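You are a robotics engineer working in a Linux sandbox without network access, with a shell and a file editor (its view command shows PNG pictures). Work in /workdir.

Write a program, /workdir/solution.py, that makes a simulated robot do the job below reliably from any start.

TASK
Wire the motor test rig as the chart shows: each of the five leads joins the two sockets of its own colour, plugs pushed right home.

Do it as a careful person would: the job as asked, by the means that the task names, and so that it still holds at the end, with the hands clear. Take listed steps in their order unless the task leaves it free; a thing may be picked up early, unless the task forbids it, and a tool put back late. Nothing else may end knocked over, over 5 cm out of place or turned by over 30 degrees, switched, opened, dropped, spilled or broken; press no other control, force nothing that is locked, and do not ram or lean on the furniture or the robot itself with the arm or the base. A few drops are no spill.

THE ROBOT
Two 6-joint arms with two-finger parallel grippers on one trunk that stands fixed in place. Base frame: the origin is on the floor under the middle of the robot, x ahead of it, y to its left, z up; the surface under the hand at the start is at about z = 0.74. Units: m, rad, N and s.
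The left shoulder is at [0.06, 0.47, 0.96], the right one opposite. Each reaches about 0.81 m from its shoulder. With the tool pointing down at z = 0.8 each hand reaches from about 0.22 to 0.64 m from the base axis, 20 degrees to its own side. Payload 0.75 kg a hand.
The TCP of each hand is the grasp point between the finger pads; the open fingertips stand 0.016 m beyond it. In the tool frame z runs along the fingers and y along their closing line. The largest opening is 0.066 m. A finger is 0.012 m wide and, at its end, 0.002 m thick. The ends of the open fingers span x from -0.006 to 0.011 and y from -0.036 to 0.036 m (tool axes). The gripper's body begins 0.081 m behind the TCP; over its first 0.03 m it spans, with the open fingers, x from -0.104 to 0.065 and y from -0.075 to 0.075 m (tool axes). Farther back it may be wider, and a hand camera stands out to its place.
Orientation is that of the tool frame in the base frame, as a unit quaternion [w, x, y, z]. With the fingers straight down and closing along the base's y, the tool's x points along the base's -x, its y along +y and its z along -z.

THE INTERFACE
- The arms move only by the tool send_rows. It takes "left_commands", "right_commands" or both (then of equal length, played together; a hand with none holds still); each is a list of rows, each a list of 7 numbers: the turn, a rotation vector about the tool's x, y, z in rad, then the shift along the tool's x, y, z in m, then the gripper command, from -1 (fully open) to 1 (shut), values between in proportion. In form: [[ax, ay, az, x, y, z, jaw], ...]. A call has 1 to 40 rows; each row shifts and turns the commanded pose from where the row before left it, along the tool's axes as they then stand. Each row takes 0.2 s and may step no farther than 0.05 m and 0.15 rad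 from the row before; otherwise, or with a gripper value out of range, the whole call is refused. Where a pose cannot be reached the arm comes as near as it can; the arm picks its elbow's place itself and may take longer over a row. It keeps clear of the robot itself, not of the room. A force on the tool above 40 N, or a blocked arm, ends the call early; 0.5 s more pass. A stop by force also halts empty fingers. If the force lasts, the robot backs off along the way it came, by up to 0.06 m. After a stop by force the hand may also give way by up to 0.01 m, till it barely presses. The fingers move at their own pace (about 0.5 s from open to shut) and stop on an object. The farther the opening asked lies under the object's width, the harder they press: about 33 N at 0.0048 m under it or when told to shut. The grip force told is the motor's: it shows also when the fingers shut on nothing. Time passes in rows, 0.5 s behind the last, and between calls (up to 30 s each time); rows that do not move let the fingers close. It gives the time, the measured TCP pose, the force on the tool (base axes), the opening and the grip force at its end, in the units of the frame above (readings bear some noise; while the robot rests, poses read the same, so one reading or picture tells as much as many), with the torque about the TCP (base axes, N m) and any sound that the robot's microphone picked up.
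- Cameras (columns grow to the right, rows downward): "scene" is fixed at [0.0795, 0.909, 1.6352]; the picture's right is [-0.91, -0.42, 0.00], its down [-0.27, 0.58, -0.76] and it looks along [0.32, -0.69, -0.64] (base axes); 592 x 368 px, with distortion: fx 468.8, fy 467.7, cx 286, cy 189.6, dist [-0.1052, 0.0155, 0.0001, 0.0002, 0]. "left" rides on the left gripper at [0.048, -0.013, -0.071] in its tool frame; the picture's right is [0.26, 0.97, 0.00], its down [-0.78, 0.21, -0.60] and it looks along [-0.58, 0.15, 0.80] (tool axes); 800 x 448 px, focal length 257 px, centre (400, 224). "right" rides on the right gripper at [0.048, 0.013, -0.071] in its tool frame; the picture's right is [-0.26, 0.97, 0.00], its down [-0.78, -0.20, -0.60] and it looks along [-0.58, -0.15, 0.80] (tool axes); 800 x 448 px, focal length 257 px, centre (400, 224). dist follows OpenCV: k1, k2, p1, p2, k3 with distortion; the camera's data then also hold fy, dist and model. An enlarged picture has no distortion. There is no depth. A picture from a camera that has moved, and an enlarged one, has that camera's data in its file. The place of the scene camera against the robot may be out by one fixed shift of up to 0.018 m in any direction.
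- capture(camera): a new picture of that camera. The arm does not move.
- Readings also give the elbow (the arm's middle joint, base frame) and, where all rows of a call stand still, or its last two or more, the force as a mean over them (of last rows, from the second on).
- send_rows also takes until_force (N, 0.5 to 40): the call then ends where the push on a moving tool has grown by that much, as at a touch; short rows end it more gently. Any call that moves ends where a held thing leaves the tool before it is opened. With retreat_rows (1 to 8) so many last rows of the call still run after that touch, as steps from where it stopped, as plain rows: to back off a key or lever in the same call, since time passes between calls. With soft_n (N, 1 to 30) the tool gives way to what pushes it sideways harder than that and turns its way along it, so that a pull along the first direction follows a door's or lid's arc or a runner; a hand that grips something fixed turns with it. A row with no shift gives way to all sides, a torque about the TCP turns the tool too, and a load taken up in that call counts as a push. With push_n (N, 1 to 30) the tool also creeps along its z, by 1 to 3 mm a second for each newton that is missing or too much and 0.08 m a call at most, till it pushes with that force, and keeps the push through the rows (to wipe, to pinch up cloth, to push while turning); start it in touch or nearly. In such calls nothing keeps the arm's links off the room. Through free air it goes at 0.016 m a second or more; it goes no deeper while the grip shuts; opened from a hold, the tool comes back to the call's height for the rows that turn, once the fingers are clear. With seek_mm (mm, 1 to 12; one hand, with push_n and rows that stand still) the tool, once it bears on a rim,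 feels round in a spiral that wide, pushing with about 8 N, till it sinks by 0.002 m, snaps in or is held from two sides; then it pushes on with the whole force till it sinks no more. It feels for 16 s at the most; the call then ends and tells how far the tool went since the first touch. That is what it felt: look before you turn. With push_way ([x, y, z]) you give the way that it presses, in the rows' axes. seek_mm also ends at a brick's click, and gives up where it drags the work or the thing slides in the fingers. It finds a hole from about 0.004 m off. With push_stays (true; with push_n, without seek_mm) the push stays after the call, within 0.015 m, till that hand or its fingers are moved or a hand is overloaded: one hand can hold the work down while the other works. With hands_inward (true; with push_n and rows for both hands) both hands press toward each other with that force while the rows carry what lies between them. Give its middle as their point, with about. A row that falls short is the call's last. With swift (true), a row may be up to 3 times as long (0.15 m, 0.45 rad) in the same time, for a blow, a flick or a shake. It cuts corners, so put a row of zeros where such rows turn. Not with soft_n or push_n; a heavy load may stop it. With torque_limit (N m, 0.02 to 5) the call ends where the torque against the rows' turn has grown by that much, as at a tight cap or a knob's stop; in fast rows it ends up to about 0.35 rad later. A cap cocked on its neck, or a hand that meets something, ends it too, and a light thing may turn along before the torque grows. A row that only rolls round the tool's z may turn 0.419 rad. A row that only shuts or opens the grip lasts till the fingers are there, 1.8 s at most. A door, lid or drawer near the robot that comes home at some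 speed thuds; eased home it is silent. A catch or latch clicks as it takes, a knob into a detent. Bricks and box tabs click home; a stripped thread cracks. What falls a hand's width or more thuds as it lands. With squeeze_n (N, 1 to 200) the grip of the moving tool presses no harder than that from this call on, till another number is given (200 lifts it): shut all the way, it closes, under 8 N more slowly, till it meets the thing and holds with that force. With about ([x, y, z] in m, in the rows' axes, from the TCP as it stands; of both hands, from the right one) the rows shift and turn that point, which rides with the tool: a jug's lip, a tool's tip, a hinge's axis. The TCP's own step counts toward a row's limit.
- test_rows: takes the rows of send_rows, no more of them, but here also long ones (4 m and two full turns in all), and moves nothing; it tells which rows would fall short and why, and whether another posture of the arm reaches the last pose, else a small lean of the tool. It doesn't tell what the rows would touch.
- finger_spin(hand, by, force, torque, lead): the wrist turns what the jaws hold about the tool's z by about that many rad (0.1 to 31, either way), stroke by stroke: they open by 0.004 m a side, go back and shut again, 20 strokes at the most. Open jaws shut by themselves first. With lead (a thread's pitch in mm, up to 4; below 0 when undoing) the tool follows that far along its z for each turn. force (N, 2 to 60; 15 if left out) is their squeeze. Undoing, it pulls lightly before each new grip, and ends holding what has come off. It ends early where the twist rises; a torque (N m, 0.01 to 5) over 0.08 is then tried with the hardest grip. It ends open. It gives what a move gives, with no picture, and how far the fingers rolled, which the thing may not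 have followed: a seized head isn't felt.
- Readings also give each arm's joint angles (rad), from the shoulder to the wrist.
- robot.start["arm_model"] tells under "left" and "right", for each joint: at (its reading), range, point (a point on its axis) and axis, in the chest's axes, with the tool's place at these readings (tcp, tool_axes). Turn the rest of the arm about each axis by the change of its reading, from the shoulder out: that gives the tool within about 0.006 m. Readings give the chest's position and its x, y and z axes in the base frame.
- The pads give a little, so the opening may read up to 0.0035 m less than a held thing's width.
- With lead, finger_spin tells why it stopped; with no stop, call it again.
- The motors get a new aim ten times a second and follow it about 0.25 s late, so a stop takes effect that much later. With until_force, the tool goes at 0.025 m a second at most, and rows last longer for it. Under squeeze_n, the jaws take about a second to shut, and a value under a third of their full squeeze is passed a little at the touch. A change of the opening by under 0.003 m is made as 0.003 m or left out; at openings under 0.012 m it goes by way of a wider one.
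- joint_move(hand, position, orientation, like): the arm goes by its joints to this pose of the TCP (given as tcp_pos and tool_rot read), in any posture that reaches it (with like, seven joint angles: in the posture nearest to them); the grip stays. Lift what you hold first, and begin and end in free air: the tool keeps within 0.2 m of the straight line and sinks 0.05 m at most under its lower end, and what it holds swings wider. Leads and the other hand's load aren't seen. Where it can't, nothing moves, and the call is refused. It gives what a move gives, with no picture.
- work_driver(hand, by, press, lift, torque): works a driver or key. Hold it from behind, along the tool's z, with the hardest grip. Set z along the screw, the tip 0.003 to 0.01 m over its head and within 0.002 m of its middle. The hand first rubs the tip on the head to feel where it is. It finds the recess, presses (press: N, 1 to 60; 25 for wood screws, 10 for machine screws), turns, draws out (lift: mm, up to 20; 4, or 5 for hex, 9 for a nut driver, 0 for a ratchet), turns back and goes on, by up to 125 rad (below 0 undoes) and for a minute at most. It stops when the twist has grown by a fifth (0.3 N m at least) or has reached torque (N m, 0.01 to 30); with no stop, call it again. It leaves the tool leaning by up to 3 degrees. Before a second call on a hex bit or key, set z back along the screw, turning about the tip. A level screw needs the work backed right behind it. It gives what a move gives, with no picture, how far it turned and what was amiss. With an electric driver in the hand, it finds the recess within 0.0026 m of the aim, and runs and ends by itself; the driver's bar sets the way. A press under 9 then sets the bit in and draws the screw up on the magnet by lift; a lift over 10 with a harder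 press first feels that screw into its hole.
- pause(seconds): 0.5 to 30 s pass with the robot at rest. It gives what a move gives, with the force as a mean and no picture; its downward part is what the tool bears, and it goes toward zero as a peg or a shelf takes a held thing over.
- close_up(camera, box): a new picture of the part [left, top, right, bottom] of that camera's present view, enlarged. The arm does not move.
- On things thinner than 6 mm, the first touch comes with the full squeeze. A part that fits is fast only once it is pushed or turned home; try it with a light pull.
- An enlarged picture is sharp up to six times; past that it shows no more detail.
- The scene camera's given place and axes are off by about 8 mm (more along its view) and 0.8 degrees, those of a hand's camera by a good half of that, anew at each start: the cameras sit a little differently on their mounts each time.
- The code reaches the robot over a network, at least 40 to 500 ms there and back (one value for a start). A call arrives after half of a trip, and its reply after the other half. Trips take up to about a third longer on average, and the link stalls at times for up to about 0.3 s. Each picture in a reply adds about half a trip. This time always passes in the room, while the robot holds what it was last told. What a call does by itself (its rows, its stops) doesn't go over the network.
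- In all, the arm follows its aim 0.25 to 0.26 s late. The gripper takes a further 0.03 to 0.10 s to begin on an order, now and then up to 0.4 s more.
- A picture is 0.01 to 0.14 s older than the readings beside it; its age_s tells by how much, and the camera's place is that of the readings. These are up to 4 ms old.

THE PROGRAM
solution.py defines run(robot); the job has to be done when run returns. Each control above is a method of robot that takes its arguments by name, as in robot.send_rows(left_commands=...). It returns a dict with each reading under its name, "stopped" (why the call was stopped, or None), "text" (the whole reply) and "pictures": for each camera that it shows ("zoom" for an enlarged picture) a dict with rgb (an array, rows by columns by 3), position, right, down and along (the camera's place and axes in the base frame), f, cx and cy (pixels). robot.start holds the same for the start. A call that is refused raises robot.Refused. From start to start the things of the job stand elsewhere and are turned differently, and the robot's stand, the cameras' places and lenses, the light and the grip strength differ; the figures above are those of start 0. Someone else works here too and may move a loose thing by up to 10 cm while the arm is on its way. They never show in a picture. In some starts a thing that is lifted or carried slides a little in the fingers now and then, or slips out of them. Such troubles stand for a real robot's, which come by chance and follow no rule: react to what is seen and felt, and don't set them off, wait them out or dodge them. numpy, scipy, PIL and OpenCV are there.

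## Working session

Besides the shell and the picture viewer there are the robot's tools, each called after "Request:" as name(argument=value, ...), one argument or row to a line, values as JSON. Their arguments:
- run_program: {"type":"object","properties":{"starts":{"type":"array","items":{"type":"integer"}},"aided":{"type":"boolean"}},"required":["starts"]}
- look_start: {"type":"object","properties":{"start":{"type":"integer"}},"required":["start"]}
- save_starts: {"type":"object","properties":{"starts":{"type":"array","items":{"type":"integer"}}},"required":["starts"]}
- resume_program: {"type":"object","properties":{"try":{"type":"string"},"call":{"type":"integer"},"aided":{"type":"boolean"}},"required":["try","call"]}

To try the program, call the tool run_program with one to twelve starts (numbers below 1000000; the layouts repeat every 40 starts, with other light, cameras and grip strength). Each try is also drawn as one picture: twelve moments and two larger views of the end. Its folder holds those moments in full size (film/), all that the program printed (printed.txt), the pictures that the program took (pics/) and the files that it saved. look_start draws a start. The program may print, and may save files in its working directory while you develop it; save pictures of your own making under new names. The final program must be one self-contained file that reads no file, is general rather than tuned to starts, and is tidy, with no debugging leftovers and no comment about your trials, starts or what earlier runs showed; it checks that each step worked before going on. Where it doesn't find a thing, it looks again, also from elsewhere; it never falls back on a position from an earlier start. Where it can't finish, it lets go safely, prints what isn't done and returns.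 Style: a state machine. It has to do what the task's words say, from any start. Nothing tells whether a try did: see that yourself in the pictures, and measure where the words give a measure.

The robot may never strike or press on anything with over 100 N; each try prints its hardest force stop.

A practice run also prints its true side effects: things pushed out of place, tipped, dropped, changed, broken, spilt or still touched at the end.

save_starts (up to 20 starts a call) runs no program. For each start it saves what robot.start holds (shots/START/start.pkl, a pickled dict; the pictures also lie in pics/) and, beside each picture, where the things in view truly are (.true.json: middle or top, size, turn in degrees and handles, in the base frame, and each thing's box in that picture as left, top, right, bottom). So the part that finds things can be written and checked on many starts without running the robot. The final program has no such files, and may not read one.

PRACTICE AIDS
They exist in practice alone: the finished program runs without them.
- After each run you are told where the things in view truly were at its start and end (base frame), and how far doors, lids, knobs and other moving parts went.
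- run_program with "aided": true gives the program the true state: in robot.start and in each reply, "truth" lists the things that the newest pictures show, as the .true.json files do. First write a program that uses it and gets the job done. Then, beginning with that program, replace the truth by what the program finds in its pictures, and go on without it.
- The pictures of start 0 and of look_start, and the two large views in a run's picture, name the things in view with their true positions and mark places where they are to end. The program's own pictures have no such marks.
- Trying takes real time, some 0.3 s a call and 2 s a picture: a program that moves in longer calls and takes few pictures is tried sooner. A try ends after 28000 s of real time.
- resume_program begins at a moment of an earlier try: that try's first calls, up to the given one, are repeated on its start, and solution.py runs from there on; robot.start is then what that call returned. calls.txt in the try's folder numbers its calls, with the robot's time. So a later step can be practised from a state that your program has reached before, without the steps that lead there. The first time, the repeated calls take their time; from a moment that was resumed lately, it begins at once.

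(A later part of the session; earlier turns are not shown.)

```bash
cd /workdir && cat src/20_rig.py src/30_plug.py
```

```text
# ---------------------------------------------------------------- the rig

# The rig's frame has its origin in the middle socket, x into the panels, y to the left and z up.
SOCKETS = [("red", "+", 0.205), ("black", "-", 0.164), ("black", "-", 0.082), ("red", "+", 0.041),
           ("blue", "A", 0.0), ("yellow", "B", -0.041), ("green", "C", -0.082),
           ("yellow", "B", -0.169), ("green", "C", -0.210), ("blue", "A", -0.251)]
COLOURS = ("black", "red", "yellow", "green", "blue")
SOCKET_POINTS = np.array([[0, y, 0] for _, _, y in SOCKETS])
SOCKET_PITCH = 0.041
SOCKET_RADIUS = 0.0096
SOCKET_HEIGHT = 0.038
PANELS = [(0.1331, 0.2355), (-0.1114, 0.1114), (-0.2812, -0.1382)]
PANEL_TOP, PANEL_FOOT = 0.0283, -0.0275
RIG_SOLIDS = [box((-0.003, 0.10), (-0.305, 0.26), (-0.038, -0.027)), box((0, 0.095), (-0.283, 0.237), (-0.03, 0.03)),
              box((0.02, 0.075), (-0.06, 0.06), (0.03, 0.05)), box((0.02, 0.075), (-0.255, -0.175), (0.03, 0.07))]
# Outlines of the labels over the sockets, as (y, z) in mm.
LABELS = {
    "-": [(4.0, 23.7), (4.0, 20.5), (-3.4, 20.5), (-3.4, 23.7)],
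    "+": [(1.2, 23.8), (1.2, 20.5), (4.4, 20.5), (4.4, 18.7), (1.2, 18.7), (1.2, 15.5), (-0.7, 15.5), (-0.7, 18.7),
          (-3.9, 18.7), (-3.9, 20.5), (-0.7, 20.5), (-0.7, 23.8)],
    "A": [(1.5, 23.6), (4.7, 14.5), (3.0, 14.5), (2.2, 16.8), (-1.4, 16.8), (-2.2, 14.5), (-4.0, 14.5), (-0.7, 23.6)],
    "B": [(4.1, 23.6), (4.1, 14.4), (-1.2, 14.4), (-3.1, 15.2), (-4.0, 16.9), (-3.4, 18.6), (-2.2, 19.3),
          (-3.4, 20.8), (-3.2, 22.5), (-1.0, 23.6)],
    "C": [(1.3, 23.8), (3.4, 22.6), (4.5, 20.1), (4.3, 17.0), (2.6, 14.9), (0.2, 14.2), (-2.4, 14.8), (-4.0, 16.8),
          (-2.6, 17.4), (-1.2, 15.9), (1.3, 16.0), (2.6, 17.7), (2.6, 20.4), (1.2, 22.3), (-1.1, 22.3), (-2.6, 21.0),
          (-3.9, 21.4), (-3.0, 23.0), (-1.3, 23.7)],
}


def rig_edges():
    """Points on the printed edges and the borders of the panels, with normals from white to dark."""
    points, normals = [], []

    def line(a, b, step):
        a, b = np.r_[0, a], np.r_[0, b]
        n = max(1, round(np.linalg.norm(b - a) / step))
        points.extend(a + (b - a) * (k + 0.5) / n for k in range(n))
        normals.extend([np.cross(unit(b - a), X)] * n)

    for _, label, y in SOCKETS:
        for a in np.linspace(0, 2 * np.pi, 32, endpoint=False):
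            outward = np.array([0, np.cos(a), np.sin(a)])
            points.append(Y * y + SOCKET_RADIUS * outward)
            normals.append(-outward)
        corners = np.array(LABELS[label]) / 1000 + (y, 0)
        for a, b in zip(corners, np.roll(corners, -1, axis=0)):
            line(a, b, 0.002)
    for right, left in PANELS:
        corners = np.array([(right, PANEL_FOOT), (left, PANEL_FOOT), (left, PANEL_TOP), (right, PANEL_TOP)])
        for a, b in zip(corners, np.roll(corners, -1, axis=0)):
            line(a, b, 0.004)
    return np.array(points), np.array(normals)


RIG_POINTS, RIG_NORMALS = rig_edges()


def rig_outline(view, rig, T=None):
    uv = view.project(apply(rig, RIG_POINTS), T)
    normal = normals_of(uv, view.project(apply(rig, RIG_POINTS + 1e-4 * np.cross(X, RIG_NORMALS)), T))
    outward = view.project(apply(rig, RIG_POINTS + 1e-4 * RIG_NORMALS), T) - uv
    return uv, normal * np.sign((normal * outward).sum(1))[:, None]


def socket_spots(view):
    """Small round spots of the leads' colours: (colour, pixel)."""
    hue, saturation, value = cv2.split(cv2.cvtColor(cv2.GaussianBlur(view.rgb, (0, 0), 0.8), cv2.COLOR_RGB2HSV))
    spots = []
    for colour, middle, span in (("red", 0, 25), ("yellow", 55, 20), ("green", 135, 35), ("blue", 220, 25)):
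        mask = (abs((hue - middle + 180) % 360 - 180) < span) & (saturation > 0.38) & (value > 0.15) & (view.free > 0)
        for contour in cv2.findContours(mask.astype(np.uint8), cv2.RETR_EXTERNAL, cv2.CHAIN_APPROX_NONE)[0]:
            if 10 <= len(contour) <= 250:
                middle_px, (short, long), _ = cv2.fitEllipse(contour)
                if short > 0.3 * long and abs(cv2.contourArea(contour) / (np.pi * short * long / 4) - 1) < 0.15:
                    spots.append((colour, middle_px))
    return spots


def search_rig(view, height):
    """Find the row of sockets anywhere in a picture. Gives the rig's frame and the camera's, or None."""
    spots = socket_spots(view)
    if len(spots) < 5:
        return None
    pixels = np.array([uv for _, uv in spots])
    places = view.cast(pixels, height)
    alike = np.array([[colour == socket[0] for colour, _ in spots] for socket in SOCKETS])
    best = (4.5, None)

    def frames(x):
        return frame(rot(Z * x[8]), [x[6], x[7], height]), view.T @ nudge(x)

    def sockets(x):
        rig, T = frames(x)
        return view.project(apply(rig, SOCKET_POINTS), T)

    for (a, i), (b, j) in itertools.combinations(zip(*np.nonzero(alike)), 2):
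        apart = (places[i] - places[j]) / max(SOCKET_POINTS[a, 1] - SOCKET_POINTS[b, 1], 1e-6)
        if not 2 <= b - a <= 5 or abs(apart[1] - 1) > 0.25 or abs(apart[0]) > 0.35:
            continue
        prior = np.r_[np.zeros(6), (places[i] - SOCKET_POINTS[a])[:2], 0]
        x, these, those = prior, [a, b], [i, j]
        for tolerance in (0.35, 0.2, 0.08):
            x, _ = refine(lambda x: (sockets(x)[these] - pixels[those]).ravel() / (6 * tolerance), x,
                          [0.05] * 3 + [0.008] * 3 + [0.2, 0.2, 0.03], prior, rounds=3)
            uv = sockets(x)
            pitch = np.linalg.norm(np.gradient(uv, SOCKET_POINTS[:, 1], axis=0), axis=1) * SOCKET_PITCH
            miss = np.where(alike, np.linalg.norm(uv[:, None] - pixels, axis=2) / pitch[:, None], 9)
            these = np.nonzero(miss.min(1) < tolerance)[0]
            those = miss.argmin(1)[these]
            if len(these) < 3:
                break
        merit = len(these) - np.linalg.norm(x[:3]) * 5
        if len(these) >= 5 and merit > best[0]:
            best = (merit, frames(x))
    return best[1]


def slide_to_rig(view, rig, reach):
    """Turn the camera so that the rig's outline lies best on the picture, within `reach` metres."""
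    white = view.channel("white")
    uv, _ = rig_outline(view, rig)
    seen = sample(view.free, uv) > 0.5
    if seen.sum() < 40:
        return
    middle = apply(rig, RIG_POINTS[seen].mean(0))
    scale = view.scale(middle)
    step = max(1.0, 0.0008 * scale)
    light = cv2.GaussianBlur(cv2.dilate(white, np.ones((2 * int(0.012 * scale) + 1,) * 2)), (0, 0), 0.004 * scale)
    image = cv2.GaussianBlur(white / (light + 0.05), (0, 0), step)
    span = np.arange(-np.ceil(reach * scale / step), np.ceil(reach * scale / step) + 1) * step
    shifts = np.stack(np.meshgrid(span, span), -1).reshape(-1, 1, 2)
    axis, best = unit(middle - view.T[:3, 3]), (-np.inf, None)
    for roll in np.arange(-round(reach / 0.008), round(reach / 0.008) + 1) * 1.5 * DEG:
        T = frame(rot(axis * roll) @ view.T[:3, :3], view.T[:3, 3])
        uv, normal = (a[seen][::2] for a in rig_outline(view, rig, T))
        fall = sample(image, shifts + uv - 1.5 * step * normal, np.nan) - sample(image, shifts + uv + 1.5 * step * normal, np.nan)
        merit = np.nan_to_num(np.clip(fall, -0.3, 0.3)).mean(1)
        if merit.max() > best[0]:
            best = (merit.max(), T, shifts[merit.argmax(), 0])
    _, view.T, shift = best
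    pixel = view.project(middle)
    turn = np.cross(unit(view.rays(pixel + shift)), unit(view.rays(pixel)))
    view.T = frame(rot(turn) @ view.T[:3, :3], view.T[:3, 3])


def fit_rig(view, rig, reach=0.008, spread=(0.03, 0.006)):
    """Correct a picture's camera by the rig in it. Gives the covariance of the camera's frame,
    or None, with the camera left as it was, where the rig isn't seen well."""
    guess, world = view.T, apply(rig, RIG_POINTS)
    if apply(inverse(rig), guess[:3, 3])[0] > -0.02:
        return None
    if reach:
        slide_to_rig(view, rig, reach)
    start = inverse(guess) @ view.T
    x = np.r_[turn_of(start[:3, :3]), start[:3, 3]]
    depth = apply(inverse(guess), world)[:, 2]
    for near in (0.003, 0.002, 0.0012, 0.0007, 0.0005):
        uv, normal = rig_outline(view, rig)
        seen = (sample(view.free, uv) > 0.5) & (depth > 0.02)
        if seen.sum() < 40:
            break
        pixels = max(2.0, near * view.f[0] / np.median(depth[seen]))
        offsets, found, visible = find_edges(view.channel("white"), view.free, uv, normal, pixels, 0.035)
        found &= seen
        target, noise = (uv + normal * offsets[:, None])[found], max(0.4, pixels / 5)
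        if found.sum() < 30:
            break
        x, covariance = refine(
            lambda x: ((view.project(world[found], guess @ nudge(x)) - target) * normal[found]).sum(1) / noise,
            x, np.repeat(spread, 3), rounds=3)
        view.T = guess @ nudge(x)
    else:
        good = (found & (abs(offsets) < 0.35 * pixels)).sum()
        if good >= max(60, 0.65 * (visible & seen).sum()):
            return 4 * covariance
    view.T = guess
    return None


# ---------------------------------------------------------------- plugs

# A plug's frame has its origin on the shoulder and x along the pin. Profiles are (x, radius).
BODY = [(-0.030, 0.0047), (-0.029, 0.0055), (-0.001, 0.0055), (0.0, 0.0047)]
TAIL = [(-0.038, 0.0027), (-0.030, 0.0036)]
PIN = [(0.0, 0.0019), (0.014, 0.0019), (0.016, 0.0008)]
PIN_LENGTH = 0.016
PLUG_RADIUS = 0.0055


def lathe(profile):
    a = np.linspace(0, 2 * np.pi, 48, endpoint=False)
    return np.array([[x, r * np.cos(t), r * np.sin(t)] for x, r in profile for t in a])


PARTS = [lathe(BODY), lathe(TAIL), lathe(PIN)]


def plug_frame(shoulder, heading, pitch=0.0):
    return frame(rot(Z * heading) @ rot(-Y * pitch), shoulder)


def heading_of(T):
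    return np.arctan2(T[1, 0], T[0, 0])


def plug_hulls(view, plug):
    """For each part of a plug, its outline in the picture and the model points on it."""
    hulls = []
    for points in PARTS:
        uv = view.project(apply(plug, points)).astype(np.float32)
        k = cv2.convexHull(uv, returnPoints=False, clockwise=False)[:, 0]
        hulls.append((uv[k], points[k]))
    return hulls


def plug_outline(view, plug, spacing):
    """Points round a plug's outline: in its frame, in the picture, their normals, and their part."""
    hulls, found = plug_hulls(view, plug), []
    for part, (uv, points) in enumerate(hulls):
        uv, points = np.vstack([uv, uv[:1]]), np.vstack([points, points[:1]])
        along = np.r_[0, np.cumsum(np.linalg.norm(np.diff(uv, axis=0), axis=1))]
        s = np.arange(0, along[-1], max(spacing, along[-1] / 150))
        k = np.clip(np.searchsorted(along, s, "right") - 1, 0, len(uv) - 2)
        model = np.stack([np.interp(s, along, c) for c in points.T], 1)
        pixel, normal = view.project(apply(plug, model)), normals_of(uv[k], uv[k + 1])
        keep = np.ones(len(s), bool)
        for other, (hull, _) in enumerate(hulls):
            if other != part:
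                keep &= [cv2.pointPolygonTest(hull, tuple(p), False) < 0 for p in pixel + 2 * normal]
        found.append((model[keep], pixel[keep], normal[keep], np.full(keep.sum(), part)))
    return [np.concatenate(column) for column in zip(*found)]


def fit_plug(view, colour, guess, spread, reaches, with_pin=True):
    """Lay a plug's outline on the edges of a picture. `spread` tells how far it may turn and shift
    from the guess. Gives its frame and the share of the visible outline that was found."""
    x, scale = np.zeros(6), view.scale(guess[:3, 3])
    for reach in reaches:
        pixels = max(2.0, reach * scale)
        model, uv, normal, part = plug_outline(view, guess @ nudge(x), max(1.5, 0.001 * scale))
        edges = np.array([find_edges(view.channel(colour), view.free, uv, normal, pixels, 0.04),
                          find_edges(view.channel("yellow"), view.free, uv, normal, pixels, 0.025)])
        offsets, found, visible = np.where(part < 2, edges[0], edges[1] * with_pin)
        found, target = found > 0, uv + normal * offsets[:, None]
        if found.sum() < 12:
            return guess, 0.0
        x, _ = refine(lambda x: ((view.project(apply(guess @ nudge(x), model)) - target) * normal).sum(1)[found]
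                      / (0.4 * pixels), x, spread, rounds=3)
    return guess @ nudge(x), (found & (abs(offsets) < 0.6 * pixels)).sum() / max(visible.sum(), 12)


def stencil(*patches):
    """Points beside a plug's axis, as rows of (along, across, weight)."""
    return np.array([(x / 1000, y / 1000, weight / len(xs) / len(ys))
                     for xs, ys, weight in patches for x in xs for y in ys])


COLOUR_STENCIL = stencil((range(-28, 0, 4), (-3.5, 0, 3.5), 0.36), ((-33, -36, -40, -44), (0,), 0.08),
                         (range(-28, 0, 4), (-8.5, 8.5), -0.22), ((-38, -42), (-5.5, 5.5), -0.06),
                         ((8, 12), (-4.5, 4.5), -0.08), ((22, 26), (0,), -0.04))
GOLD_STENCIL = stencil(((8, 10, 12, 14), (0,), 0.1), ((10, 14), (-4.5, 4.5), -0.06))
REAR_STENCIL = stencil((range(-29, -19), (-4.3, 4.3), 0.35), (range(-36, -8, 3), (0,), 0.2),
                       (range(-42, -32), (-4.7, 4.7), -0.3), (range(-30, -14, 3), (-8, 8), -0.15))


def match(view, colour, pattern, shoulders, axes):
    """How well a colour follows a stencil laid along each of these plugs."""
    across = unit(np.cross(axes, shoulders - view.T[:3, 3]))
    x, y, weight = pattern.T
    points = shoulders[:, None] + x[:, None] * axes[:, None] + y[:, None] * across[:, None]
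    return sample(view.likeness(colour), view.project(points)) @ weight


def plug_merits(view, colour, shoulders, axes):
    """How much the picture looks like a plug at each of these places; 1 at best."""
    return match(view, colour, COLOUR_STENCIL, shoulders, axes) + match(view, "gold", GOLD_STENCIL, shoulders, axes)


def bench_map(view, colour, height, xs, ys):
    """A colour's likeness on a level plane, with rows along `xs` and columns along `ys`."""
    points = np.stack(np.broadcast_arrays(xs[:, None], ys, height), -1)
    local = apply(inverse(view.T), points)
    return sample(view.likeness(colour), view.pixels(local)) * (local[..., 2] > 0.02)


def fit_lying(view, colour, guess):
    """The plug that lies on the bench near a guess: its frame, and how sure it is."""
    slides, best = box(np.arange(-0.006, 0.0061, 0.001), np.arange(-0.004, 0.0041, 0.001), [0]), (-np.inf, None)
    for turn in np.arange(-9, 10, 3) * DEG:
        plug = guess @ frame(p=-0.015 * X) @ plug_frame(0 * X, turn) @ frame(p=0.015 * X)
        shifts = slides @ plug[:3, :3].T
        merits = outline_merits(view, colour, plug, shifts)
        best = max(best, (merits.max(), shifted(plug, shifts[merits.argmax()])), key=lambda choice: choice[0])
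    plug, share = fit_plug(view, colour, best[1], [1e-3, 0.02, 0.1, 0.003, 0.003, 0.0005], (0.0015, 0.001))
    return plug, (plug_merits(view, colour, plug[None, :3, 3], plug[None, :3, 0])[0] + share) / 2


def lying_plugs(view, colour, height, area):
    """The plugs of a colour that lie on the bench within an area (x0, x1, y0, y1), as (frame, merit)."""
    xs, ys = np.arange(area[0], area[1], 0.0015), np.arange(area[2], area[3], 0.0015)
    flat = bench_map(view, colour, height, xs, ys)
    core, around = cv2.GaussianBlur(flat, (0, 0), 2.0), cv2.GaussianBlur(flat, (0, 0), 7.0)
    stout = np.where(core > 0.35, core - around, 0)
    peaks = np.argwhere((stout > 0.55) & (stout == ndimage.maximum_filter(stout, 11)))
    heading, along, across = (grid.ravel() for grid in np.meshgrid(
        np.arange(0, 360, 10) * DEG, np.arange(0.003, 0.028, 0.003), (-0.0015, 0, 0.0015)))
    axes = np.stack([np.cos(heading), np.sin(heading), 0 * heading], 1)
    found = []
    for i, j in sorted(peaks, key=lambda peak: -stout[tuple(peak)])[:12]:
        shoulders = [xs[i], ys[j], height] + along[:, None] * axes + across[:, None] * np.cross(Z, axes)
        merits = plug_merits(view, colour, shoulders, axes)
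        ahead = axes @ axes[merits.argmax()] > 0
        for k in (np.where(ahead, merits, -1).argmax(), np.where(ahead, -1, merits).argmax()):
            if merits[k] > max(0.45, merits.max() - 0.15):
                found.append(fit_lying(view, colour, plug_frame(shoulders[k], heading[k])))
    return distinct(found)


def middle_of(plug):
    return apply(plug, [-0.015, 0, 0])


def distinct(found):
    """Keep the best of the findings (frame, merit) that lie at one place."""
    kept = []
    for plug, merit in sorted(found, key=lambda finding: -finding[1]):
        if all(np.linalg.norm(middle_of(plug) - middle_of(other)) > 0.014 for other, _ in kept):
            kept.append((plug, merit))
    return kept


def outline_merits(view, colour, plug, shifts):
    """How well the picture's edges follow a plug's outline, with the plug moved by each of these shifts."""
    scale = view.scale(plug[:3, 3])
    model, _, normal, part = plug_outline(view, plug, max(1.0, 0.0008 * scale))
    uv, side = view.project(apply(plug, model) + shifts[:, None]), normal * max(1.0, 0.0005 * scale)
    falls = [sample(view.channel(name), uv - side) - sample(view.channel(name), uv + side) for name in (colour, "yellow")]
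    shown = sample(view.free, uv - side) * sample(view.free, uv + side)
    return (shown * (np.tanh(np.maximum(np.where(part < 2, *falls), 0) / 0.08) - 0.4)).sum(1) / 50


def held_plug(view, colour, tool, guess):
    """Where a plug sits between the fingers: its frame in the tool's, and how well it fits.
    It may have slid along the pads, or turned between them."""
    grip = apply(inverse(guess), PAD)[0] * X
    slides = box(np.arange(-0.012, 0.0121, 0.0008), [0], np.arange(-0.004, 0.0041, 0.001))
    doubt = 0.02 * np.log1p((slides[:, 0] / 0.002) ** 2) + 0.03 * np.log1p((slides[:, 2] / 0.001) ** 2)
    best = (-np.inf, None)
    for pitch in np.r_[-60:-15:3, -15:15:1.5, 15:61:3] * DEG:
        plug = tool @ guess @ frame(p=grip) @ plug_frame(0 * X, 0, pitch) @ frame(p=-grip)
        shifts = slides @ plug[:3, :3].T
        merits = outline_merits(view, colour, plug, shifts) - doubt - 0.02 * np.log1p((pitch / 0.05) ** 2)
        best = max(best, (merits.max(), shifted(plug, shifts[merits.argmax()])), key=lambda choice: choice[0])
    plug, share = fit_plug(view, colour, best[1], [1e-3, 0.02, 0.015, 0.001, 0.0005, 0.0007], (0.001, 0.0007, 0.0005))
    trace("   merit", round(best[0], 2), level=1)
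    return inverse(tool) @ plug, share


def plug_in_socket(view, colour, socket):
    """How far a socket's plug stands out from home, or None if no plug is seen there."""
    outs = np.arange(-0.002, 0.0165, 0.001)
    axes = np.tile(socket[:3, 0], (len(outs), 1))
    merits = match(view, colour, REAR_STENCIL, socket[:3, 3] - outs[:, None] * axes, axes)
    plug, share = fit_plug(view, colour, socket @ frame(p=-outs[merits.argmax()] * X),
                           [1e-3, 0.01, 0.02, 0.003, 0.0007, 0.0003], (0.002, 0.001, 0.0007), with_pin=False)
    out = -apply(inverse(socket), plug[:3, 3])[0]
    trace("socket", round(merits.max(), 2), round(share, 2), mm([outs[merits.argmax()], out]))
    return out if merits.max() + share > 0.9 else None


def seated_solid(k):
    """The room that a plug in socket `k` takes up, in the rig's frame."""
    return box((-0.045, 0), SOCKET_POINTS[k, 1] + np.array([-0.006, 0.006]), (-0.006, 0.006))
```

```bash
cd /workdir && cat src/40_arm.py src/50_station.py
```

```text
# ---------------------------------------------------------------- the arms

# The robot keeps this outline of the open hand clear of its body, whose front is a wall.
GUARDED = skeleton(finger_solids(0.064) + [box((-0.02, 0.014), (-0.074, 0.074), (-0.078, -0.098)),
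                                           box((0, 0.06), (-0.012, 0.012), (-0.077, -0.1))], 0.012)
BODY_FRONT, BODY_TOP = 0.172, 0.832
STIFFNESS = np.array([85, 260, 250, 45, 80, 15])
MOST_LEAD = 0.115


class Arm:
    """One arm. Its joints read a little off, so it knows its pose both as read and as it really is."""

    def __init__(self, hand, start):
        self.hand, self.side = hand, 1 if hand == "left" else -1
        self.kinematics = Kinematics(start["arm_model"][hand], np.array(start["chest position"]))
        self.take(start)
        self.command, self.lag, self.opening = self.read, np.zeros(6), WIDEST
        view = View(start["pictures"][hand])
        self.lens = inverse(self.read) @ view.read
        self.mount, self.mount_share = find_mount(view, self.lens, self.width)
        self.errors, self.caution = np.zeros(12), 0.006
        self.optics = view.f[0], view.centre + 0.5, np.array([view.width, view.height])

    def take(self, reply):
        w, x, y, z = reply[self.hand + "_tool_rot"]
        self.read = frame(Rotation.from_quat([x, y, z, w]).as_matrix(), reply[self.hand + "_tcp_pos"])
        self.width = reply[self.hand + "_gripper_width"]
        self.force = np.array(reply[self.hand + "_ft_force"])

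    @property
    def camera(self):
        """The camera's frame in the tool's."""
        return nudge(self.errors[6:]) @ self.mount

    @property
    def joints(self):
        return self.kinematics.solve(self.read, True) + self.errors[:6]

    @property
    def pose(self):
        return self.kinematics.forward(self.joints)

    @property
    def trailing(self):
        """How far the joints now lie behind their command, through friction and sag."""
        return self.kinematics.solve(self.command, True) - self.kinematics.solve(self.read, True)

    def as_read(self, pose):
        return self.kinematics.forward(self.kinematics.solve(pose, True) - self.errors[:6])

    def leading(self, pose, force=0 * X, at=0 * X):
        """The command that brings the soft joints to a pose, bearing with `force` at the point `at`."""
        q = self.kinematics.solve(pose, True)
        give = self.kinematics.levers(q, at) @ force / STIFFNESS
        give *= min(1.0, MOST_LEAD / max(abs(self.lag + give).max(), 1e-6))
        return self.kinematics.forward(q - self.errors[:6] + self.lag + give)

    def ease(self, pose):
        """How far the arm is from its limits at this pose, in rad or their like; below zero out of reach."""
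        q = self.kinematics.solve(pose)
        if q is None:
            return -1.0
        low, high = self.kinematics.limits.T
        x, y, _ = pose[:3, 3] - self.kinematics.hand * pose[:3, 2]
        ease = min((q - low).min(), (high - q).min(), q[2] - 0.4, q[4] - 0.15, max(x - 0.15, y * self.side - 0.22) / 0.15)
        if pose[0, 3] < BODY_FRONT + 0.16:
            x, _, z = apply(self.as_read(pose), GUARDED).T
            clearance = (x - BODY_FRONT + 4 * np.maximum(z - BODY_TOP, 0)).min()
            ease = min(ease, 0.08 + 30 * (clearance - self.caution))
        return ease

    def window(self, target, size):
        """The part of the camera's picture that shows `size` metres round a target."""
        f, centre, whole = self.optics
        local = apply(inverse(self.pose @ self.camera), target)
        half = whole * np.clip(f * size / max(local[2], 0.01) / whole[1], 1 / 12, 1 / 2)
        middle = np.clip(centre + f * local[:2] / max(local[2], 0.01), half, whole - half)
        return [float(edge) for edge in (*(middle - half), *(middle + half))]

    def view(self, picture):
        """A picture from this hand, with its camera where it really is and the fingers masked."""
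        view = View(picture)
        view.joints = self.kinematics.solve(view.read @ inverse(self.lens), True)
        tool = self.kinematics.forward(view.joints + self.errors[:6])
        view.T = tool @ self.camera
        return view.without([apply(tool @ nudge(self.errors[6:]), solid) for solid in finger_solids(self.width)], 0.0007)

    def camera_slopes(self, q):
        """The camera's frame at these joint readings, and how each of the errors turns and shifts it."""
        frames = self.kinematics.chain(q + self.errors[:6])
        tool = frames[-1]
        axes = np.vstack([self.kinematics.axes(frames), tool[:3, :3].T])
        camera = tool @ self.camera
        return camera, slopes(camera, axes, [F[:3, 3] for F in frames] + [tool[:3, 3]] * 2, tool[:3, :3].T)


def slopes(T, axes, pivots, ways):
    """How the frame T turns and shifts, in its own axes, with turns about `axes` and shifts along `ways`."""
    turns = np.vstack([axes, np.zeros_like(ways)])
    shifts = np.vstack([np.cross(axes, T[:3, 3] - np.array(pivots)), ways])
    return np.hstack([turns @ T[:3, :3], shifts @ T[:3, :3]]).T


class Calibration:
    """The rig's place and both arms' errors, fitted to all the views of the rig so far."""
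    SPREAD = np.r_[0.05, 0.1, 0.1, 0.002, np.tile([0.02, 0.02, 0.02, 0.05, 0.03, 0.05] + [0.006] * 3 + [0.0012] * 3, 2)]
    NOISE = np.diag([0.002] * 3 + [0.0006] * 3) ** 2

    def __init__(self, arms, rig):
        self.arms, self.sights = arms, []
        self.prior = np.r_[0, rig[:2, 3], TABLE + SOCKET_HEIGHT, np.zeros(24)]
        self.x, self.covariance = self.prior, np.diag(self.SPREAD ** 2)

    @property
    def rig(self):
        return frame(rot(Z * self.x[0]), self.x[1:4])

    def predict(self, arm, q):
        """The camera's frame in the rig's, and its slopes."""
        camera, by_arm = arm.camera_slopes(q)
        J, k = np.zeros((6, 28)), 4 + 12 * HANDS.index(arm.hand)
        J[:, :4], J[:, k:k + 12] = -slopes(camera, [Z], [self.x[1:4]], np.eye(3)), by_arm
        return inverse(self.rig) @ camera, J

    def doubt(self, arm, q):
        """Covariance of the camera's frame against the rig."""
        J = self.predict(arm, q)[1]
        return J @ self.covariance @ J.T + self.NOISE

    def add(self, arm, q, camera, covariance):
        """Take in one more view, unless it goes against the others."""
        seen = inverse(self.rig) @ camera
        miss = difference(self.predict(arm, q)[0], seen)
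        if miss @ np.linalg.solve(self.doubt(arm, q) + covariance, miss) > 40:
            return False
        self.sights.append((arm, q, seen, np.linalg.inv(covariance + self.NOISE)))
        for _ in range(3):
            H, g = np.diag(self.SPREAD ** -2), (self.prior - self.x) / self.SPREAD ** 2
            for arm, q, seen, weight in self.sights:
                predicted, J = self.predict(arm, q)
                miss = difference(predicted, seen)
                if seen is not self.sights[-1][2] or _:
                    weight = weight / (1 + miss @ weight @ miss / 20)
                H, g = H + J.T @ weight @ J, g + J.T @ weight @ miss
            self.covariance = np.linalg.inv(H)
            self.x = self.x + self.covariance @ g
            for hand, errors in zip(HANDS, self.x[4:].reshape(2, 12)):
                self.arms[hand].errors = errors
        return True


# ---------------------------------------------------------------- moving and looking

TRAVEL_HEIGHT = TABLE + 0.16


def aimed(arm, target, heading, tilt, distance, pixel):
    """The pose that shows `target` at a distance in the direction `pixel` (right, down; per unit along)."""
    R = tool_axes(heading, tilt)
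    return frame(R, target - R @ apply(arm.camera, distance * unit([*pixel, 1])))


def park_pose(arm):
    return frame(tool_axes(0, 0), [0.28, 0.42 * arm.side, 1.0])


class Station:
    """The robot with its two arms and their cameras. One arm works while the other is parked."""

    def __init__(self, robot):
        self.robot = robot
        self.arms = {hand: Arm(hand, robot.start) for hand in HANDS}
        self.calibration = None
        self.seated = set()
        self.heard = ""

    @property
    def rig(self):
        return self.calibration.rig

    @property
    def table(self):
        return self.rig[2, 3] - SOCKET_HEIGHT

    def socket(self, k):
        return self.rig @ frame(p=SOCKET_POINTS[k])

    def seated_solids(self):
        return [apply(self.rig, seated_solid(k)) for k in self.seated]

    def take(self, arm, reply):
        for each in self.arms.values():
            each.take(reply)
        self.heard += str(reply.get("heard", ""))
        if reply["stopped"] or "out of reach" in reply["text"]:
            arm.command = arm.read
            arm.caution += 0.003 * ("robot's body" in reply["text"])
            raise Trouble(reply["stopped"] or "the arm fell short")

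    def steer(self, arm, commands, rest):
        """Lead the commanded pose through these poses, and rest for so many rows."""
        rows, jaw = [], 1 - 2 * arm.opening / WIDEST
        for command in commands:
            n = int(np.ceil(max(*np.divide(gap(arm.command, command), (0.048, 0.145)), 1)))
            steps = [blend(arm.command, command, k / n) for k in range(n + 1)]
            rows += [difference(a, b) for a, b in zip(steps, steps[1:])]
            arm.command = command
        rows = [[*map(float, row), float(jaw)] for row in rows + [np.zeros(6)] * rest]
        for k in range(0, len(rows), 40):
            self.take(arm, self.robot.send_rows(**{arm.hand + "_commands": rows[k:k + 40]}))

    def grip(self, arm, opening):
        arm.opening = opening
        self.steer(arm, [], 4)

    def move(self, arm, *poses, step=0.035, rest=1):
        start, path = arm.kinematics.forward(arm.kinematics.solve(arm.command, True) + arm.errors[:6]), []
        for pose in poses:
            path += arm.kinematics.way(start, pose, step)
            start = pose
        self.steer(arm, [arm.as_read(pose) for pose in path], rest)
        arm.lag = arm.trailing
        distance, angle = gap(arm.read, arm.command)
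        if distance > 0.045 or angle > 0.2:
            raise Trouble("the arm is held back")

    def track(self, arm, pose, learn=0.5, rest=1):
        """One short step that goes on the way the arm came, with the command ahead by the joints' lag."""
        self.steer(arm, [arm.leading(pose)], rest)
        arm.lag = arm.lag + learn * (arm.trailing - arm.lag)

    def travel(self, arm, goal):
        """Go over everything on the bench to a pose, with the other arm out of the way."""
        self.park(self.arms[OTHER[arm.hand]])
        self.move(arm, raised(arm.pose, TRAVEL_HEIGHT), raised(goal, TRAVEL_HEIGHT), goal, rest=3)

    def park(self, arm):
        if gap(arm.pose, park_pose(arm))[0] > 0.05:
            self.move(arm, raised(arm.pose, TRAVEL_HEIGHT), park_pose(arm), step=0.045)

    def reset(self, arm):
        """Bring an empty arm back to its parking place and posture, by its joints."""
        pose = park_pose(arm)
        x, y, z, w = map(float, Rotation.from_matrix(pose[:3, :3]).as_quat())
        like = np.insert(arm.kinematics.solve(pose), 2, 0).tolist()
        self.take(arm, self.robot.joint_move(hand=arm.hand, position=pose[:3, 3].tolist(),
                                             orientation=[w, x, y, z], like=like))
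        arm.command = pose

    def look(self, arm, target=None, size=0.0):
        """A picture from a hand, whole or enlarged to show `size` metres round a target."""
        if target is None:
            picture = self.robot.capture(camera=arm.hand)["pictures"][arm.hand]
        else:
            picture = self.robot.close_up(camera=arm.hand, box=arm.window(target, size))["pictures"]["zoom"]
        return arm.view(picture)

    def calibrate(self, view, arm):
        """Use the rig in a picture to correct the arms' errors. Gives the rig's frame in the camera's, or None."""
        if self.calibration is None:
            found = search_rig(view, TABLE + SOCKET_HEIGHT)
            if found is None:
                return None
            self.calibration = Calibration(self.arms, found[0])
        view = view.without(self.seated_solids(), 0.001)
        distance = np.linalg.norm(view.T[:3, 3] - self.rig[:3, 3])
        doubt = np.diag(self.calibration.doubt(arm, view.joints))
        reach = 2.5 * np.sqrt(doubt[:2].sum() * distance ** 2 + doubt[3:5].sum())
        if reach > 0.015:
            found = search_rig(view, self.rig[2, 3])
            if found:
                view.T, reach = self.rig @ inverse(found[0]) @ found[1], 0.004
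        covariance = fit_rig(view, self.rig, min(reach, 0.02), (0.03, 0.01))
        seen = inverse(view.T) @ self.rig
        if covariance is not None and self.calibration.add(arm, view.joints, view.T, covariance):
            return seen
        if not self.calibration.sights:
            self.calibration = None
        return None

    def sight_socket(self, arm, k):
        """Where a socket near the hand is, as this arm reckons in its present posture."""
        seen = self.calibrate(self.look(arm), arm)
        trace("sight", seen is not None and mm(difference(self.socket(k), arm.pose @ arm.camera @ seen @ frame(p=SOCKET_POINTS[k]))))
        return self.socket(k) if seen is None else arm.pose @ arm.camera @ seen @ frame(p=SOCKET_POINTS[k])

    def view_from_above(self, point, distance, turn=0.0):
        """Bring the better placed hand over a point, looking down on it. Gives the arm."""
        choices = []
        for arm, heading, tilt in itertools.product(self.arms.values(), (0, -25, 25), (0, 12, 24)):
            pose = aimed(arm, point, turn + heading * DEG, tilt * DEG, distance, (0, -0.5))
            at_work = gap(arm.pose, park_pose(arm))[0] > 0.05
            choices.append((min(arm.ease(pose), 0.3) + 0.05 * at_work - 0.002 * (tilt + abs(heading)), arm, pose))
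        _, arm, pose = max(choices, key=lambda choice: choice[0])
        self.travel(arm, pose)
        return arm

    def survey(self, arm):
        """Look at the rig from several sides till this arm knows its own errors. True if it does."""
        for y, heading, distance in ((0, 20, 0.36), (0.1, 10, 0.3), (-0.05, 35, 0.3), (0.15, 0, 0.38), (0.05, 25, 0.42)):
            target = np.array([0.5, y * arm.side, TABLE + SOCKET_HEIGHT])
            self.travel(arm, aimed(arm, target, -heading * arm.side * DEG, 35 * DEG, distance, (0.04, -0.5)))
            view = self.look(arm)
            if self.calibrate(view, arm) is not None:
                break
        else:
            return False
        poses, sockets, good = [], apply(self.rig, SOCKET_POINTS), 0
        for back, y, up, heading, tilt in itertools.product(
                (0.1, 0.17, 0.24), (0, 0.12, 0.24), (0.06, 0.1), (-75, -40, 0, 40, 75), (20, 35)):
            pose = frame(tool_axes(heading * DEG, tilt * DEG), [self.rig[0, 3] - back, y * arm.side, self.rig[2, 3] + up])
            shown = (sample(view.free, view.project(sockets, pose @ arm.camera)) > 0).sum()
            if min(arm.ease(pose), arm.ease(raised(pose, TRAVEL_HEIGHT))) > 0.2 and shown >= 5:
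                poses.append(pose)
        for _ in range(min(10, len(poses))):
            doubts = [np.linalg.slogdet(self.calibration.doubt(arm, arm.kinematics.solve(pose)))[1] for pose in poses]
            self.travel(arm, poses.pop(np.argmax(doubts)))
            good += self.calibrate(self.look(arm), arm) is not None
            if good == 5:
                break
        trace("survey", good, _, self.calibration.x[:4], np.round(arm.errors * 1000, 1), arm.mount[:3, 3], arm.mount_share)
        return good >= 3
```

```bash
cd /workdir && cat src/60_plan.py src/70_bench.py src/90_run.py; cat tmp/build.sh tmp/dev.py tmp/explib.py tmp/lib.py tmp/tr.sh; ls runs | tail -20
```

```text
# ---------------------------------------------------------------- choosing how to take a plug

NARROW = 0.018
HEEL = np.array([0.009, 0, 0.015])
BACKS = (0.019, 0.023, 0.016, 0.027)
HOVER = 0.05
RUN_UP = 0.06
CORD = 0.27
TILTS = np.array([22, 27, 17, 32, 12]) * DEG
ROLLS = np.array([0, 8, -8, 16, -16, 24, -24, 32, -32]) * DEG
NEVER = 1e3
HAND_POINTS = skeleton(finger_solids(NARROW) + PALM, 0.016)
HAND_MARGINS = 0.001 + 0.06 * np.linalg.norm(HAND_POINTS - PAD, axis=1)


def rolled(roll):
    return frame(rot(X * roll))


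def grip_on(tilt, roll, back=BACKS[0]):
    """The tool's frame in a lying plug's: the fingertips reach down to the bench, `back` behind the shoulder."""
    R = tool_axes(0, tilt)
    depth = (PLUG_RADIUS - (PLUG_RADIUS + 0.002) * abs(np.sin(roll))) / np.cos(roll)
    return rolled(roll) @ frame(R, np.array([-back, 0, -depth]) - R @ HEEL)


class Planner:
    """Rates the ways to hold a plug by the arm's reach and by the hand's room beside the rig."""

    def __init__(self, station):
        self.station = station

    def room(self, tool, socket=None):
        """How much more room the hand has than it needs, against the rig and the plugs in it."""
        solids = np.array(RIG_SOLIDS + [seated_solid(k) for k in self.station.seated if k != socket])
        points = apply(inverse(self.station.rig) @ tool, HAND_POINTS)
        near = points[:, 0] > -0.07
        outside = np.maximum(solids.min(1) * [1, 1, 0] - Z - points[near, None], points[near, None] - solids.max(1))
        distance = np.linalg.norm(np.maximum(outside, 0), axis=2) + np.minimum(outside.max(2), 0)
        above = (points[:, 2] + SOCKET_HEIGHT - HAND_MARGINS)[HAND_POINTS[:, 2] < -0.02]
        return min(np.min(distance.min(1) - HAND_MARGINS[near], initial=0.02), above.min())

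    def strain(self, arm, tool, before, socket=None):
        """The cost of a pose that the hand comes to from `before`."""
        ease = min(arm.ease(tool), arm.ease(before))
        room = self.room(tool, socket) if ease > 0.08 else -1
        if room < -0.006:
            return NEVER
        return 8 * max(0, 0.4 - ease) + 150 * max(0, 0.003 - room) + 2000 * max(0, -room)

    def best_roll(self, rate, weight):
        best = (NEVER, 0.0)
        for roll in ROLLS:
            if weight * roll ** 2 < best[0]:
                best = min(best, (weight * roll ** 2 + rate(roll), roll))
        return best

    def pick(self, arm, plug, tilt):
        """The cost and the roll for taking a lying plug."""
        def rate(roll):
            tool = plug @ grip_on(tilt, roll)
            return self.strain(arm, tool, shifted(tool, HOVER * Z))
        return self.best_roll(rate, 15)

    def seat(self, arm, k, held):
        """The cost and the roll for putting a plug, held at `held` in the tool's frame, into socket `k`."""
        def rate(roll):
            tool = self.station.socket(k) @ rolled(roll) @ inverse(held)
            return self.strain(arm, tool, shifted(tool, [-RUN_UP, 0, 0.045]), k)
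        return self.best_roll(rate, 4)

    def seat_costs(self, k):
        return np.array([[self.seat(arm, k, inverse(grip_on(tilt, 0)))[0] + 20 * (tilt - TILTS[0]) ** 2
                          for tilt in TILTS] for arm in self.station.arms.values()])

    def pick_costs(self, plug):
        return np.array([[self.pick(arm, plug, tilt)[0] for tilt in TILTS] for arm in self.station.arms.values()])

    def hold(self, costs):
        """The cheapest of a table of costs: (cost, arm, tilt)."""
        hand, tilt = np.unravel_index(costs.argmin(), costs.shape)
        return costs.min(), self.station.arms[HANDS[hand]], TILTS[tilt]

    def resting_place(self, arm, k, others):
        """Where this arm can lay down its plug so that it can be taken on to socket `k`: the plug's frame."""
        seat_costs, best = self.seat_costs(k), (NEVER, None)
        mates = [self.station.socket(m)[:3, 3] for m in self.station.seated if SOCKETS[m][0] == SOCKETS[k][0]]
        for back, y, heading in itertools.product((0.1, 0.14, 0.18), np.arange(-0.28, 0.29, 0.04), (-45, 0, 45)):
            plug = plug_frame([self.station.rig[0, 3] - back, y, self.station.table + PLUG_RADIUS], heading * DEG)
            tool, middle = plug @ grip_on(TILTS[0], 0), middle_of(plug)
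            cost = 5 * np.linalg.norm(tool[:3, 3] - arm.pose[:3, 3]) + 0.5 * gap(tool, arm.pose)[1]
            cost += sum(100 * max(0, 0.06 - np.linalg.norm(middle_of(other) - middle)) for other in others)
            cost += sum(100 * max(0, np.linalg.norm(mate - 0.04 * X - middle) - CORD + 0.03) for mate in mates)
            if cost + seat_costs.min() < best[0]:
                cost += self.strain(arm, tool, shifted(tool, HOVER * Z))
            if cost + seat_costs.min() < best[0]:
                cost += (self.pick_costs(plug) + seat_costs).min()
                best = min(best, (cost, plug), key=lambda choice: choice[0])
        return best[1]


# ---------------------------------------------------------------- what lies on the bench

LOOK_DISTANCE, LOOK_SIZE = 0.22, 0.085
LANDMARKS = np.array([[0.016, 0, 0], [-0.015, 0.009, 0], [-0.015, -0.009, 0], [-0.045, 0, 0]])


class Lying:
    """A plug seen on the bench. `crowding` tells, for each of BACKS, how much lies where the fingers would go."""

    def __init__(self, colour, plug, merit=1.0, crowding=np.zeros(len(BACKS))):
        self.colour, self.frame, self.merit, self.crowding = colour, plug, merit, crowding
        self.middle, self.fresh = middle_of(plug), True


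def crowding_of(view, plug):
    view = view.without([apply(plug, part) for part in PARTS], 0.0008)
    footprint = box(np.arange(-0.002, 0.0111, 0.001), (-0.012, -0.0105, -0.009, -0.0075, 0.0075, 0.009, 0.0105, 0.012), [-0.003])
    uv = view.project(apply(plug, footprint - np.outer(BACKS, X)[:, None]))
    return (np.max([sample(view.likeness(colour), uv) for colour in COLOURS], axis=0) > 0.2).mean(1)


class Bench:
    """The loose plugs, as last seen."""

    def __init__(self, station):
        self.station, self.plugs = station, []

    def open_sockets(self, colour):
        return [k for k, socket in enumerate(SOCKETS) if socket[0] == colour and k not in self.station.seated]

    def loose(self, colour):
        return [plug for plug in self.plugs if plug.colour == colour]

    def missing(self, colour):
        return len(self.loose(colour)) < len(self.open_sockets(colour))

    def disturb(self):
        for plug in self.plugs:
            plug.fresh = False

    def read(self, view, point, reach):
        """Take in what a picture shows within `reach` of a point."""
        station = self.station
        view = view.without([apply(station.rig, solid) for solid in RIG_SOLIDS] + station.seated_solids(), 0.0)
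        area = (point[0] - reach, point[0] + reach, point[1] - reach, point[1] + reach)
        shown = [plug for plug in self.plugs if view.shows(apply(plug.frame, LANDMARKS)).mean() > 0.5
                 and abs(plug.middle - point).max() < reach - 0.02]
        self.plugs = [plug for plug in self.plugs if plug not in shown or not view.shows(apply(plug.frame, LANDMARKS)).all()]
        for colour in filter(self.open_sockets, COLOURS):
            known = [fit_lying(view, colour, self.flat(plug.frame)) for plug in shown if plug.colour == colour]
            found = lying_plugs(view, colour, station.table + PLUG_RADIUS, area)
            for plug, merit in distinct(found + [(plug, merit + 0.08) for plug, merit in known]):
                trace("  saw", colour, mm(middle_of(plug)[:2]), round(heading_of(plug) / DEG), round(merit, 2), level=1)
                if merit > 0.68:
                    self.note(Lying(colour, plug, merit, crowding_of(view, plug)))

    def flat(self, plug):
        """This plug's frame, level on the bench."""
        return plug_frame([*plug[:2, 3], self.station.table + PLUG_RADIUS], heading_of(plug))

    def note(self, new):
        same = [plug for plug in self.loose(new.colour) if np.linalg.norm(plug.middle - new.middle) < 0.02]
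        if all(not plug.fresh or plug.merit < new.merit + 0.1 for plug in same):
            self.plugs = [plug for plug in self.plugs if plug not in same] + [new]
        ranked = sorted(self.loose(new.colour), key=lambda plug: -plug.merit - 0.15 * plug.fresh)
        self.plugs = [plug for plug in self.plugs if plug not in ranked[len(self.open_sockets(new.colour)):]]

    def look_at(self, point, turn=0.0):
        arm = self.station.view_from_above(point, LOOK_DISTANCE, turn)
        self.read(self.station.look(arm, point, LOOK_SIZE), point, 0.17)

    def spots(self):
        """Points from which the whole bench in front of the rig is seen, in an order that is short to go."""
        rows = self.station.rig[0, 3] - np.array([0.04, 0.14, 0.24])
        return [np.array([x, y, self.station.table]) for n, y in enumerate((-0.36, -0.18, 0, 0.18, 0.36))
                for x in rows[::(-1) ** n]]


def run(robot):
    Job(robot).run()
#!/bin/bash
# usage: build.sh [experiment.py]
cd /workdir
if [ -n "$1" ]; then cat $(ls src/[0-8]*.py) tmp/explib.py $1 > solution.py; else cat src/*.py > solution.py; fi
python3 -c "import ast;ast.parse(open('/workdir/solution.py').read())" && wc -l solution.py
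def run(robot):
    global REC
    cv2.setNumThreads(1); t=time.time()
    REC=Rec(robot); job=Job(REC); REC.st=job.station
    try: job.run()
    finally:
        REC.save(); print('seated',len(job.station.seated),'picks',job.picks,'troubles',job.troubles,'real %.0f cpu %.0f'%(time.time()-t,time.process_time()))
import pickle,time
np.set_printoptions(precision=4,suppress=True,linewidth=200)
def reading_pose(r,h):
    q=r[h+'_tool_rot']; return frame(Rotation.from_quat(list(q[1:])+[q[0]]).as_matrix(),r[h+'_tcp_pos'])
def joints(r,h): return np.array(r[h+'_joint angles'])[[0,1,3,4,5,6]]
def brief(r): return ' | '.join(l for l in r['text'].split('\n') if not l.startswith(('left_','right_','chest','clock')) and 'joints allow' not in l)
def mm(v): return ' '.join('%.1f'%(1000*x) for x in v)
REC=None
def trace(*a,level=0):
    if REC is None:
        if level<=globals().get('VERBOSE',0): print(*a)
    else:
        with open('trace.txt','a') as f: print('%s%d'%('.'*level,len(REC.log)),*a,file=f)
class Rec:
    """records all calls"""
    def __init__(s,robot): s._r=robot; s.start=robot.start; s.Refused=robot.Refused; s.log=[]; s.st=None; s.truth=robot.start.get('truth')
    def __getattr__(s,n):
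        f=getattr(s._r,n)
        def g(**k):
            r=f(**k); d=dict(r); st=s.st
            if r.get('truth'): s.truth=r['truth']
            e=dict(name=n,args=k,reply=d,cmd={h:a.command for h,a in st.arms.items()})
            if d.get('pictures'):
                d['pictures']={c:dict(p,rgb=cv2.imencode('.jpg',np.ascontiguousarray(p['rgb']),[cv2.IMWRITE_JPEG_QUALITY,97,cv2.IMWRITE_JPEG_SAMPLING_FACTOR,cv2.IMWRITE_JPEG_SAMPLING_FACTOR_444])[1]) for c,p in d['pictures'].items()}
                e['x']=st.calibration and st.calibration.x; e['cov']=st.calibration and st.calibration.covariance; e['seated']=set(st.seated)
            if r.get('stopped') or 'out of reach' in r.get('text',''): trace('STOP',brief(r)[:300])
            s.log.append(e); return r
        return g
    def save(s): pickle.dump(dict(start=dict(s.start),log=s.log),open('log.pkl','wb'))
def true_plugs(truth):
    out=[]
    for t in truth:
        if t['name'].endswith('plug'):
            c=t['name'].split()[0]; ends=[e for l in truth if l['name']==c+' lead' for e in l['corners']]
            if not ends: continue
            e=min(ends,key=lambda e:np.linalg.norm(np.subtract(e,t['centre']))); d=np.subtract(t['centre'],e)
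            hd=np.arctan2(d[1],d[0]); out.append((c,plug_frame(np.array(t['centre'])+0.011*unit(d*[1,1,0]),hd)))
    return out
def peek(station,arm):
    pass
import glob,sys,pickle,os,time
import numpy as np
for _f in sorted(glob.glob('/workdir/src/*.py'))+['/workdir/tmp/explib.py']:
    exec(compile(open(_f).read(),_f,'exec'),globals())
sys.path.insert(0,'/workdir/tmp')
from mont import mont
class Fake:
    def __init__(s,start): s.start=start
def load(run):
    D=pickle.load(open(glob.glob(f'/workdir/runs/{run}*/log.pkl')[0],'rb')); return Station(Fake(D['start'])),D
def picture(D,i):
    p=dict(list(D['log'][i]['reply']['pictures'].values())[0])
    if p['rgb'].ndim<3: p['rgb']=cv2.imdecode(p['rgb'],1)
    return p
def logview(st,D,i):
    c=D['log'][i]; a=st.arms[c['args']['camera']]
    r=[k['reply'] for k in D['log'][:i] if 'left_tcp_pos' in k['reply']][-1]
    for b in st.arms.values(): b.take(r)
    if c.get('x') is not None:
        st.calibration=Calibration(st.arms,np.eye(4)); st.calibration.x=c['x']; st.calibration.covariance=c['cov']; st.seated=set(c['seated'])
        for h,e in zip(HANDS,c['x'][4:].reshape(2,12)): st.arms[h].errors=e
    return a.view(picture(D,i)),a
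def show(v,pts=(),mask=True):
    im=(np.clip(v.rgb,0,1)**0.7*255).astype(np.uint8)[:,:,::-1].copy()
    if mask: cv2.drawContours(im,cv2.findContours((v.free<.5).astype(np.uint8),cv2.RETR_LIST,cv2.CHAIN_APPROX_NONE)[0],-1,(255,0,255),1)
    for uv,c in pts:
        for p in np.reshape(uv,(-1,2)):
            if np.all(np.abs(p)<5000): cv2.circle(im,(int(round(p[0]*16)),int(round(p[1]*16))),12,c,-1,cv2.LINE_AA,4)
    return im[::-1,::-1].copy()
#!/bin/bash
# short trace of a run
grep -v '^\.' /workdir/runs/$1/trace.txt | grep -vE ' (sight|survey|scan) ' | sed -E 's/\[[0-9. ]*\]//; s/ +/ /g' | cut -c1-${2:-150}
009_start7
010_start0
010_start4
011_start0
011_start4
012_start4
013_start4
014_start4
015_start13
015_start2
015_start27
015_start4
016_start1
016_start13
016_start2
016_start27
016_start3
016_start4
016_start5
016_start6
```

```bash
cd /workdir && ls runs/016_start3 runs/016_start3/film | head -40; ls shots/0; cat shots/3/pics/*scene*.true.json | head -c 3500; ls tmp
```

```text
runs/016_start3:
calls.txt
film
film.png
log.pkl
pics
printed.txt
solution.py
trace.txt

runs/016_start3/film:
00_0s.png
01_31s.png
02_84s.png
03_118s.png
04_167s.png
05_213s.png
06_300s.png
07_375s.png
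08_520s.png
09_647s.png
10_842s.png
11_904s.png
pics
start.pkl
{"time_s": 0.0, "things": [{"name": "blue lead", "centre": [0.271, -0.007, 0.742], "corners": [[0.253, -0.149, 0.745], [0.253, -0.149, 0.745], [0.29, 0.136, 0.745], [0.29, 0.136, 0.745]], "top_z": 0.745, "box": [234, 208, 343, 219]}, {"name": "blue plug", "centre": [0.293, 0.161, 0.745], "size": [0.011, 0.011, 0.054], "yaw": -7.0, "tilt": 90, "foot_top_z": [0.74, 0.751], "box": [214, 206, 235, 212]}, {"name": "blue plug", "centre": [0.25, -0.174, 0.745], "size": [0.011, 0.011, 0.054], "yaw": -72.0, "tilt": 90, "foot_top_z": [0.74, 0.751], "box": [343, 215, 364, 220]}, {"name": "red lead", "centre": [0.331, 0.078, 0.742], "corners": [[0.321, -0.066, 0.745], [0.321, -0.066, 0.745], [0.341, 0.222, 0.745], [0.341, 0.222, 0.745]], "top_z": 0.745, "box": [201, 188, 309, 197]}, {"name": "red plug", "centre": [0.342, 0.247, 0.745], "size": [0.011, 0.011, 0.054], "yaw": 170.0, "tilt": 90, "foot_top_z": [0.74, 0.751], "box": [181, 190, 202, 194]}, {"name": "red plug", "centre": [0.32, -0.091, 0.745], "size": [0.011, 0.011, 0.054], "yaw": -2.0, "tilt": 90, "foot_top_z": [0.74, 0.751], "box": [309, 191, 330, 195]}, {"name": "green lead", "centre": [0.483, -0.15, 0.742], "corners": [[0.484, -0.006, 0.745], [0.482, -0.294, 0.745], [0.482, -0.294, 0.745], [0.484, -0.006, 0.745]], "top_z": 0.745, "box": [284, 128, 389, 138]}, {"name": "green plug", "centre": [0.485, 0.019, 0.745], "size": [0.011, 0.011, 0.054], "yaw": 180.0, "tilt": 90, "foot_top_z": [0.74, 0.751], "box": [264, 133, 284, 138]}, {"name": "green plug", "centre": [0.482, -0.319, 0.745], "size": [0.011, 0.011, 0.054], "yaw": 1.0, "tilt": 90, "foot_top_z": [0.74, 0.751], "box": [388, 127, 408, 132]}, {"name": "black lead", "centre": [0.415, 0.098, 0.742], "corners":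 [[0.4, -0.046, 0.745], [0.4, -0.046, 0.745], [0.43, 0.241, 0.745], [0.43, 0.241, 0.745]], "top_z": 0.745, "box": [194, 159, 300, 167]}, {"name": "black plug", "centre": [0.432, 0.266, 0.745], "size": [0.011, 0.011, 0.054], "yaw": 176.0, "tilt": 90, "foot_top_z": [0.74, 0.751], "box": [177, 158, 194, 162]}, {"name": "black plug", "centre": [0.398, -0.071, 0.745], "size": [0.011, 0.011, 0.054], "yaw": -1.0, "tilt": 90, "foot_top_z": [0.74, 0.751], "box": [300, 162, 307, 167]}, {"name": "yellow lead", "centre": [0.423, -0.068, 0.743], "corners": [[0.408, 0.076, 0.746], [0.436, -0.212, 0.745], [0.436, -0.212, 0.745], [0.408, 0.076, 0.746]], "top_z": 0.746, "box": [255, 152, 305, 164]}, {"name": "yellow plug", "centre": [0.404, 0.1, 0.746], "size": [0.011, 0.011, 0.054], "yaw": -71.0, "tilt": 89, "foot_top_z": [0.74, 0.751], "box": [236, 163, 256, 169]}, {"name": "yellow plug", "centre": [0.438, -0.237, 0.745], "size": [0.011, 0.011, 0.054], "yaw": 13.0, "tilt": 90, "foot_top_z": [0.74, 0.751]}, {"name": "wiring chart", "centre": [0.695, -0.018, 0.873], "size": [0.42, 0.193, 0.265], "yaw": -89.0, "tilt": 0, "foot_top_z": [0.74, 1.005], "box": [184, -15, 375, 100]}]}a.png
a1.py
a2.py
a3.py
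a4.py
arm.pkl
b.png
build.sh
c1.py
c10.py
c2.py
c3.py
c4.py
c5.py
c6.py
c7.py
c8.py
c9.py
d1.py
d2.py
d3.py
d4.py
d5.py
dev.py
e1.py
e2.py
e3.py
e4.py
e5.py
e6.py
e7.py
e8.py
explib.py
g1.py
g2.py
g3.py
g4.py
g5.py
g6.py
g7.py
g8.py
g9.py
h0.py
h1.py
h2.py
h3.py
k0.py
lib.py
mont.py
n1.py
n2.py
n3.py
o.png
p1.py
poses.pkl
poses2.pkl
pv.py
src_v1
st.py
t1.py
tr.sh
v1.py
```

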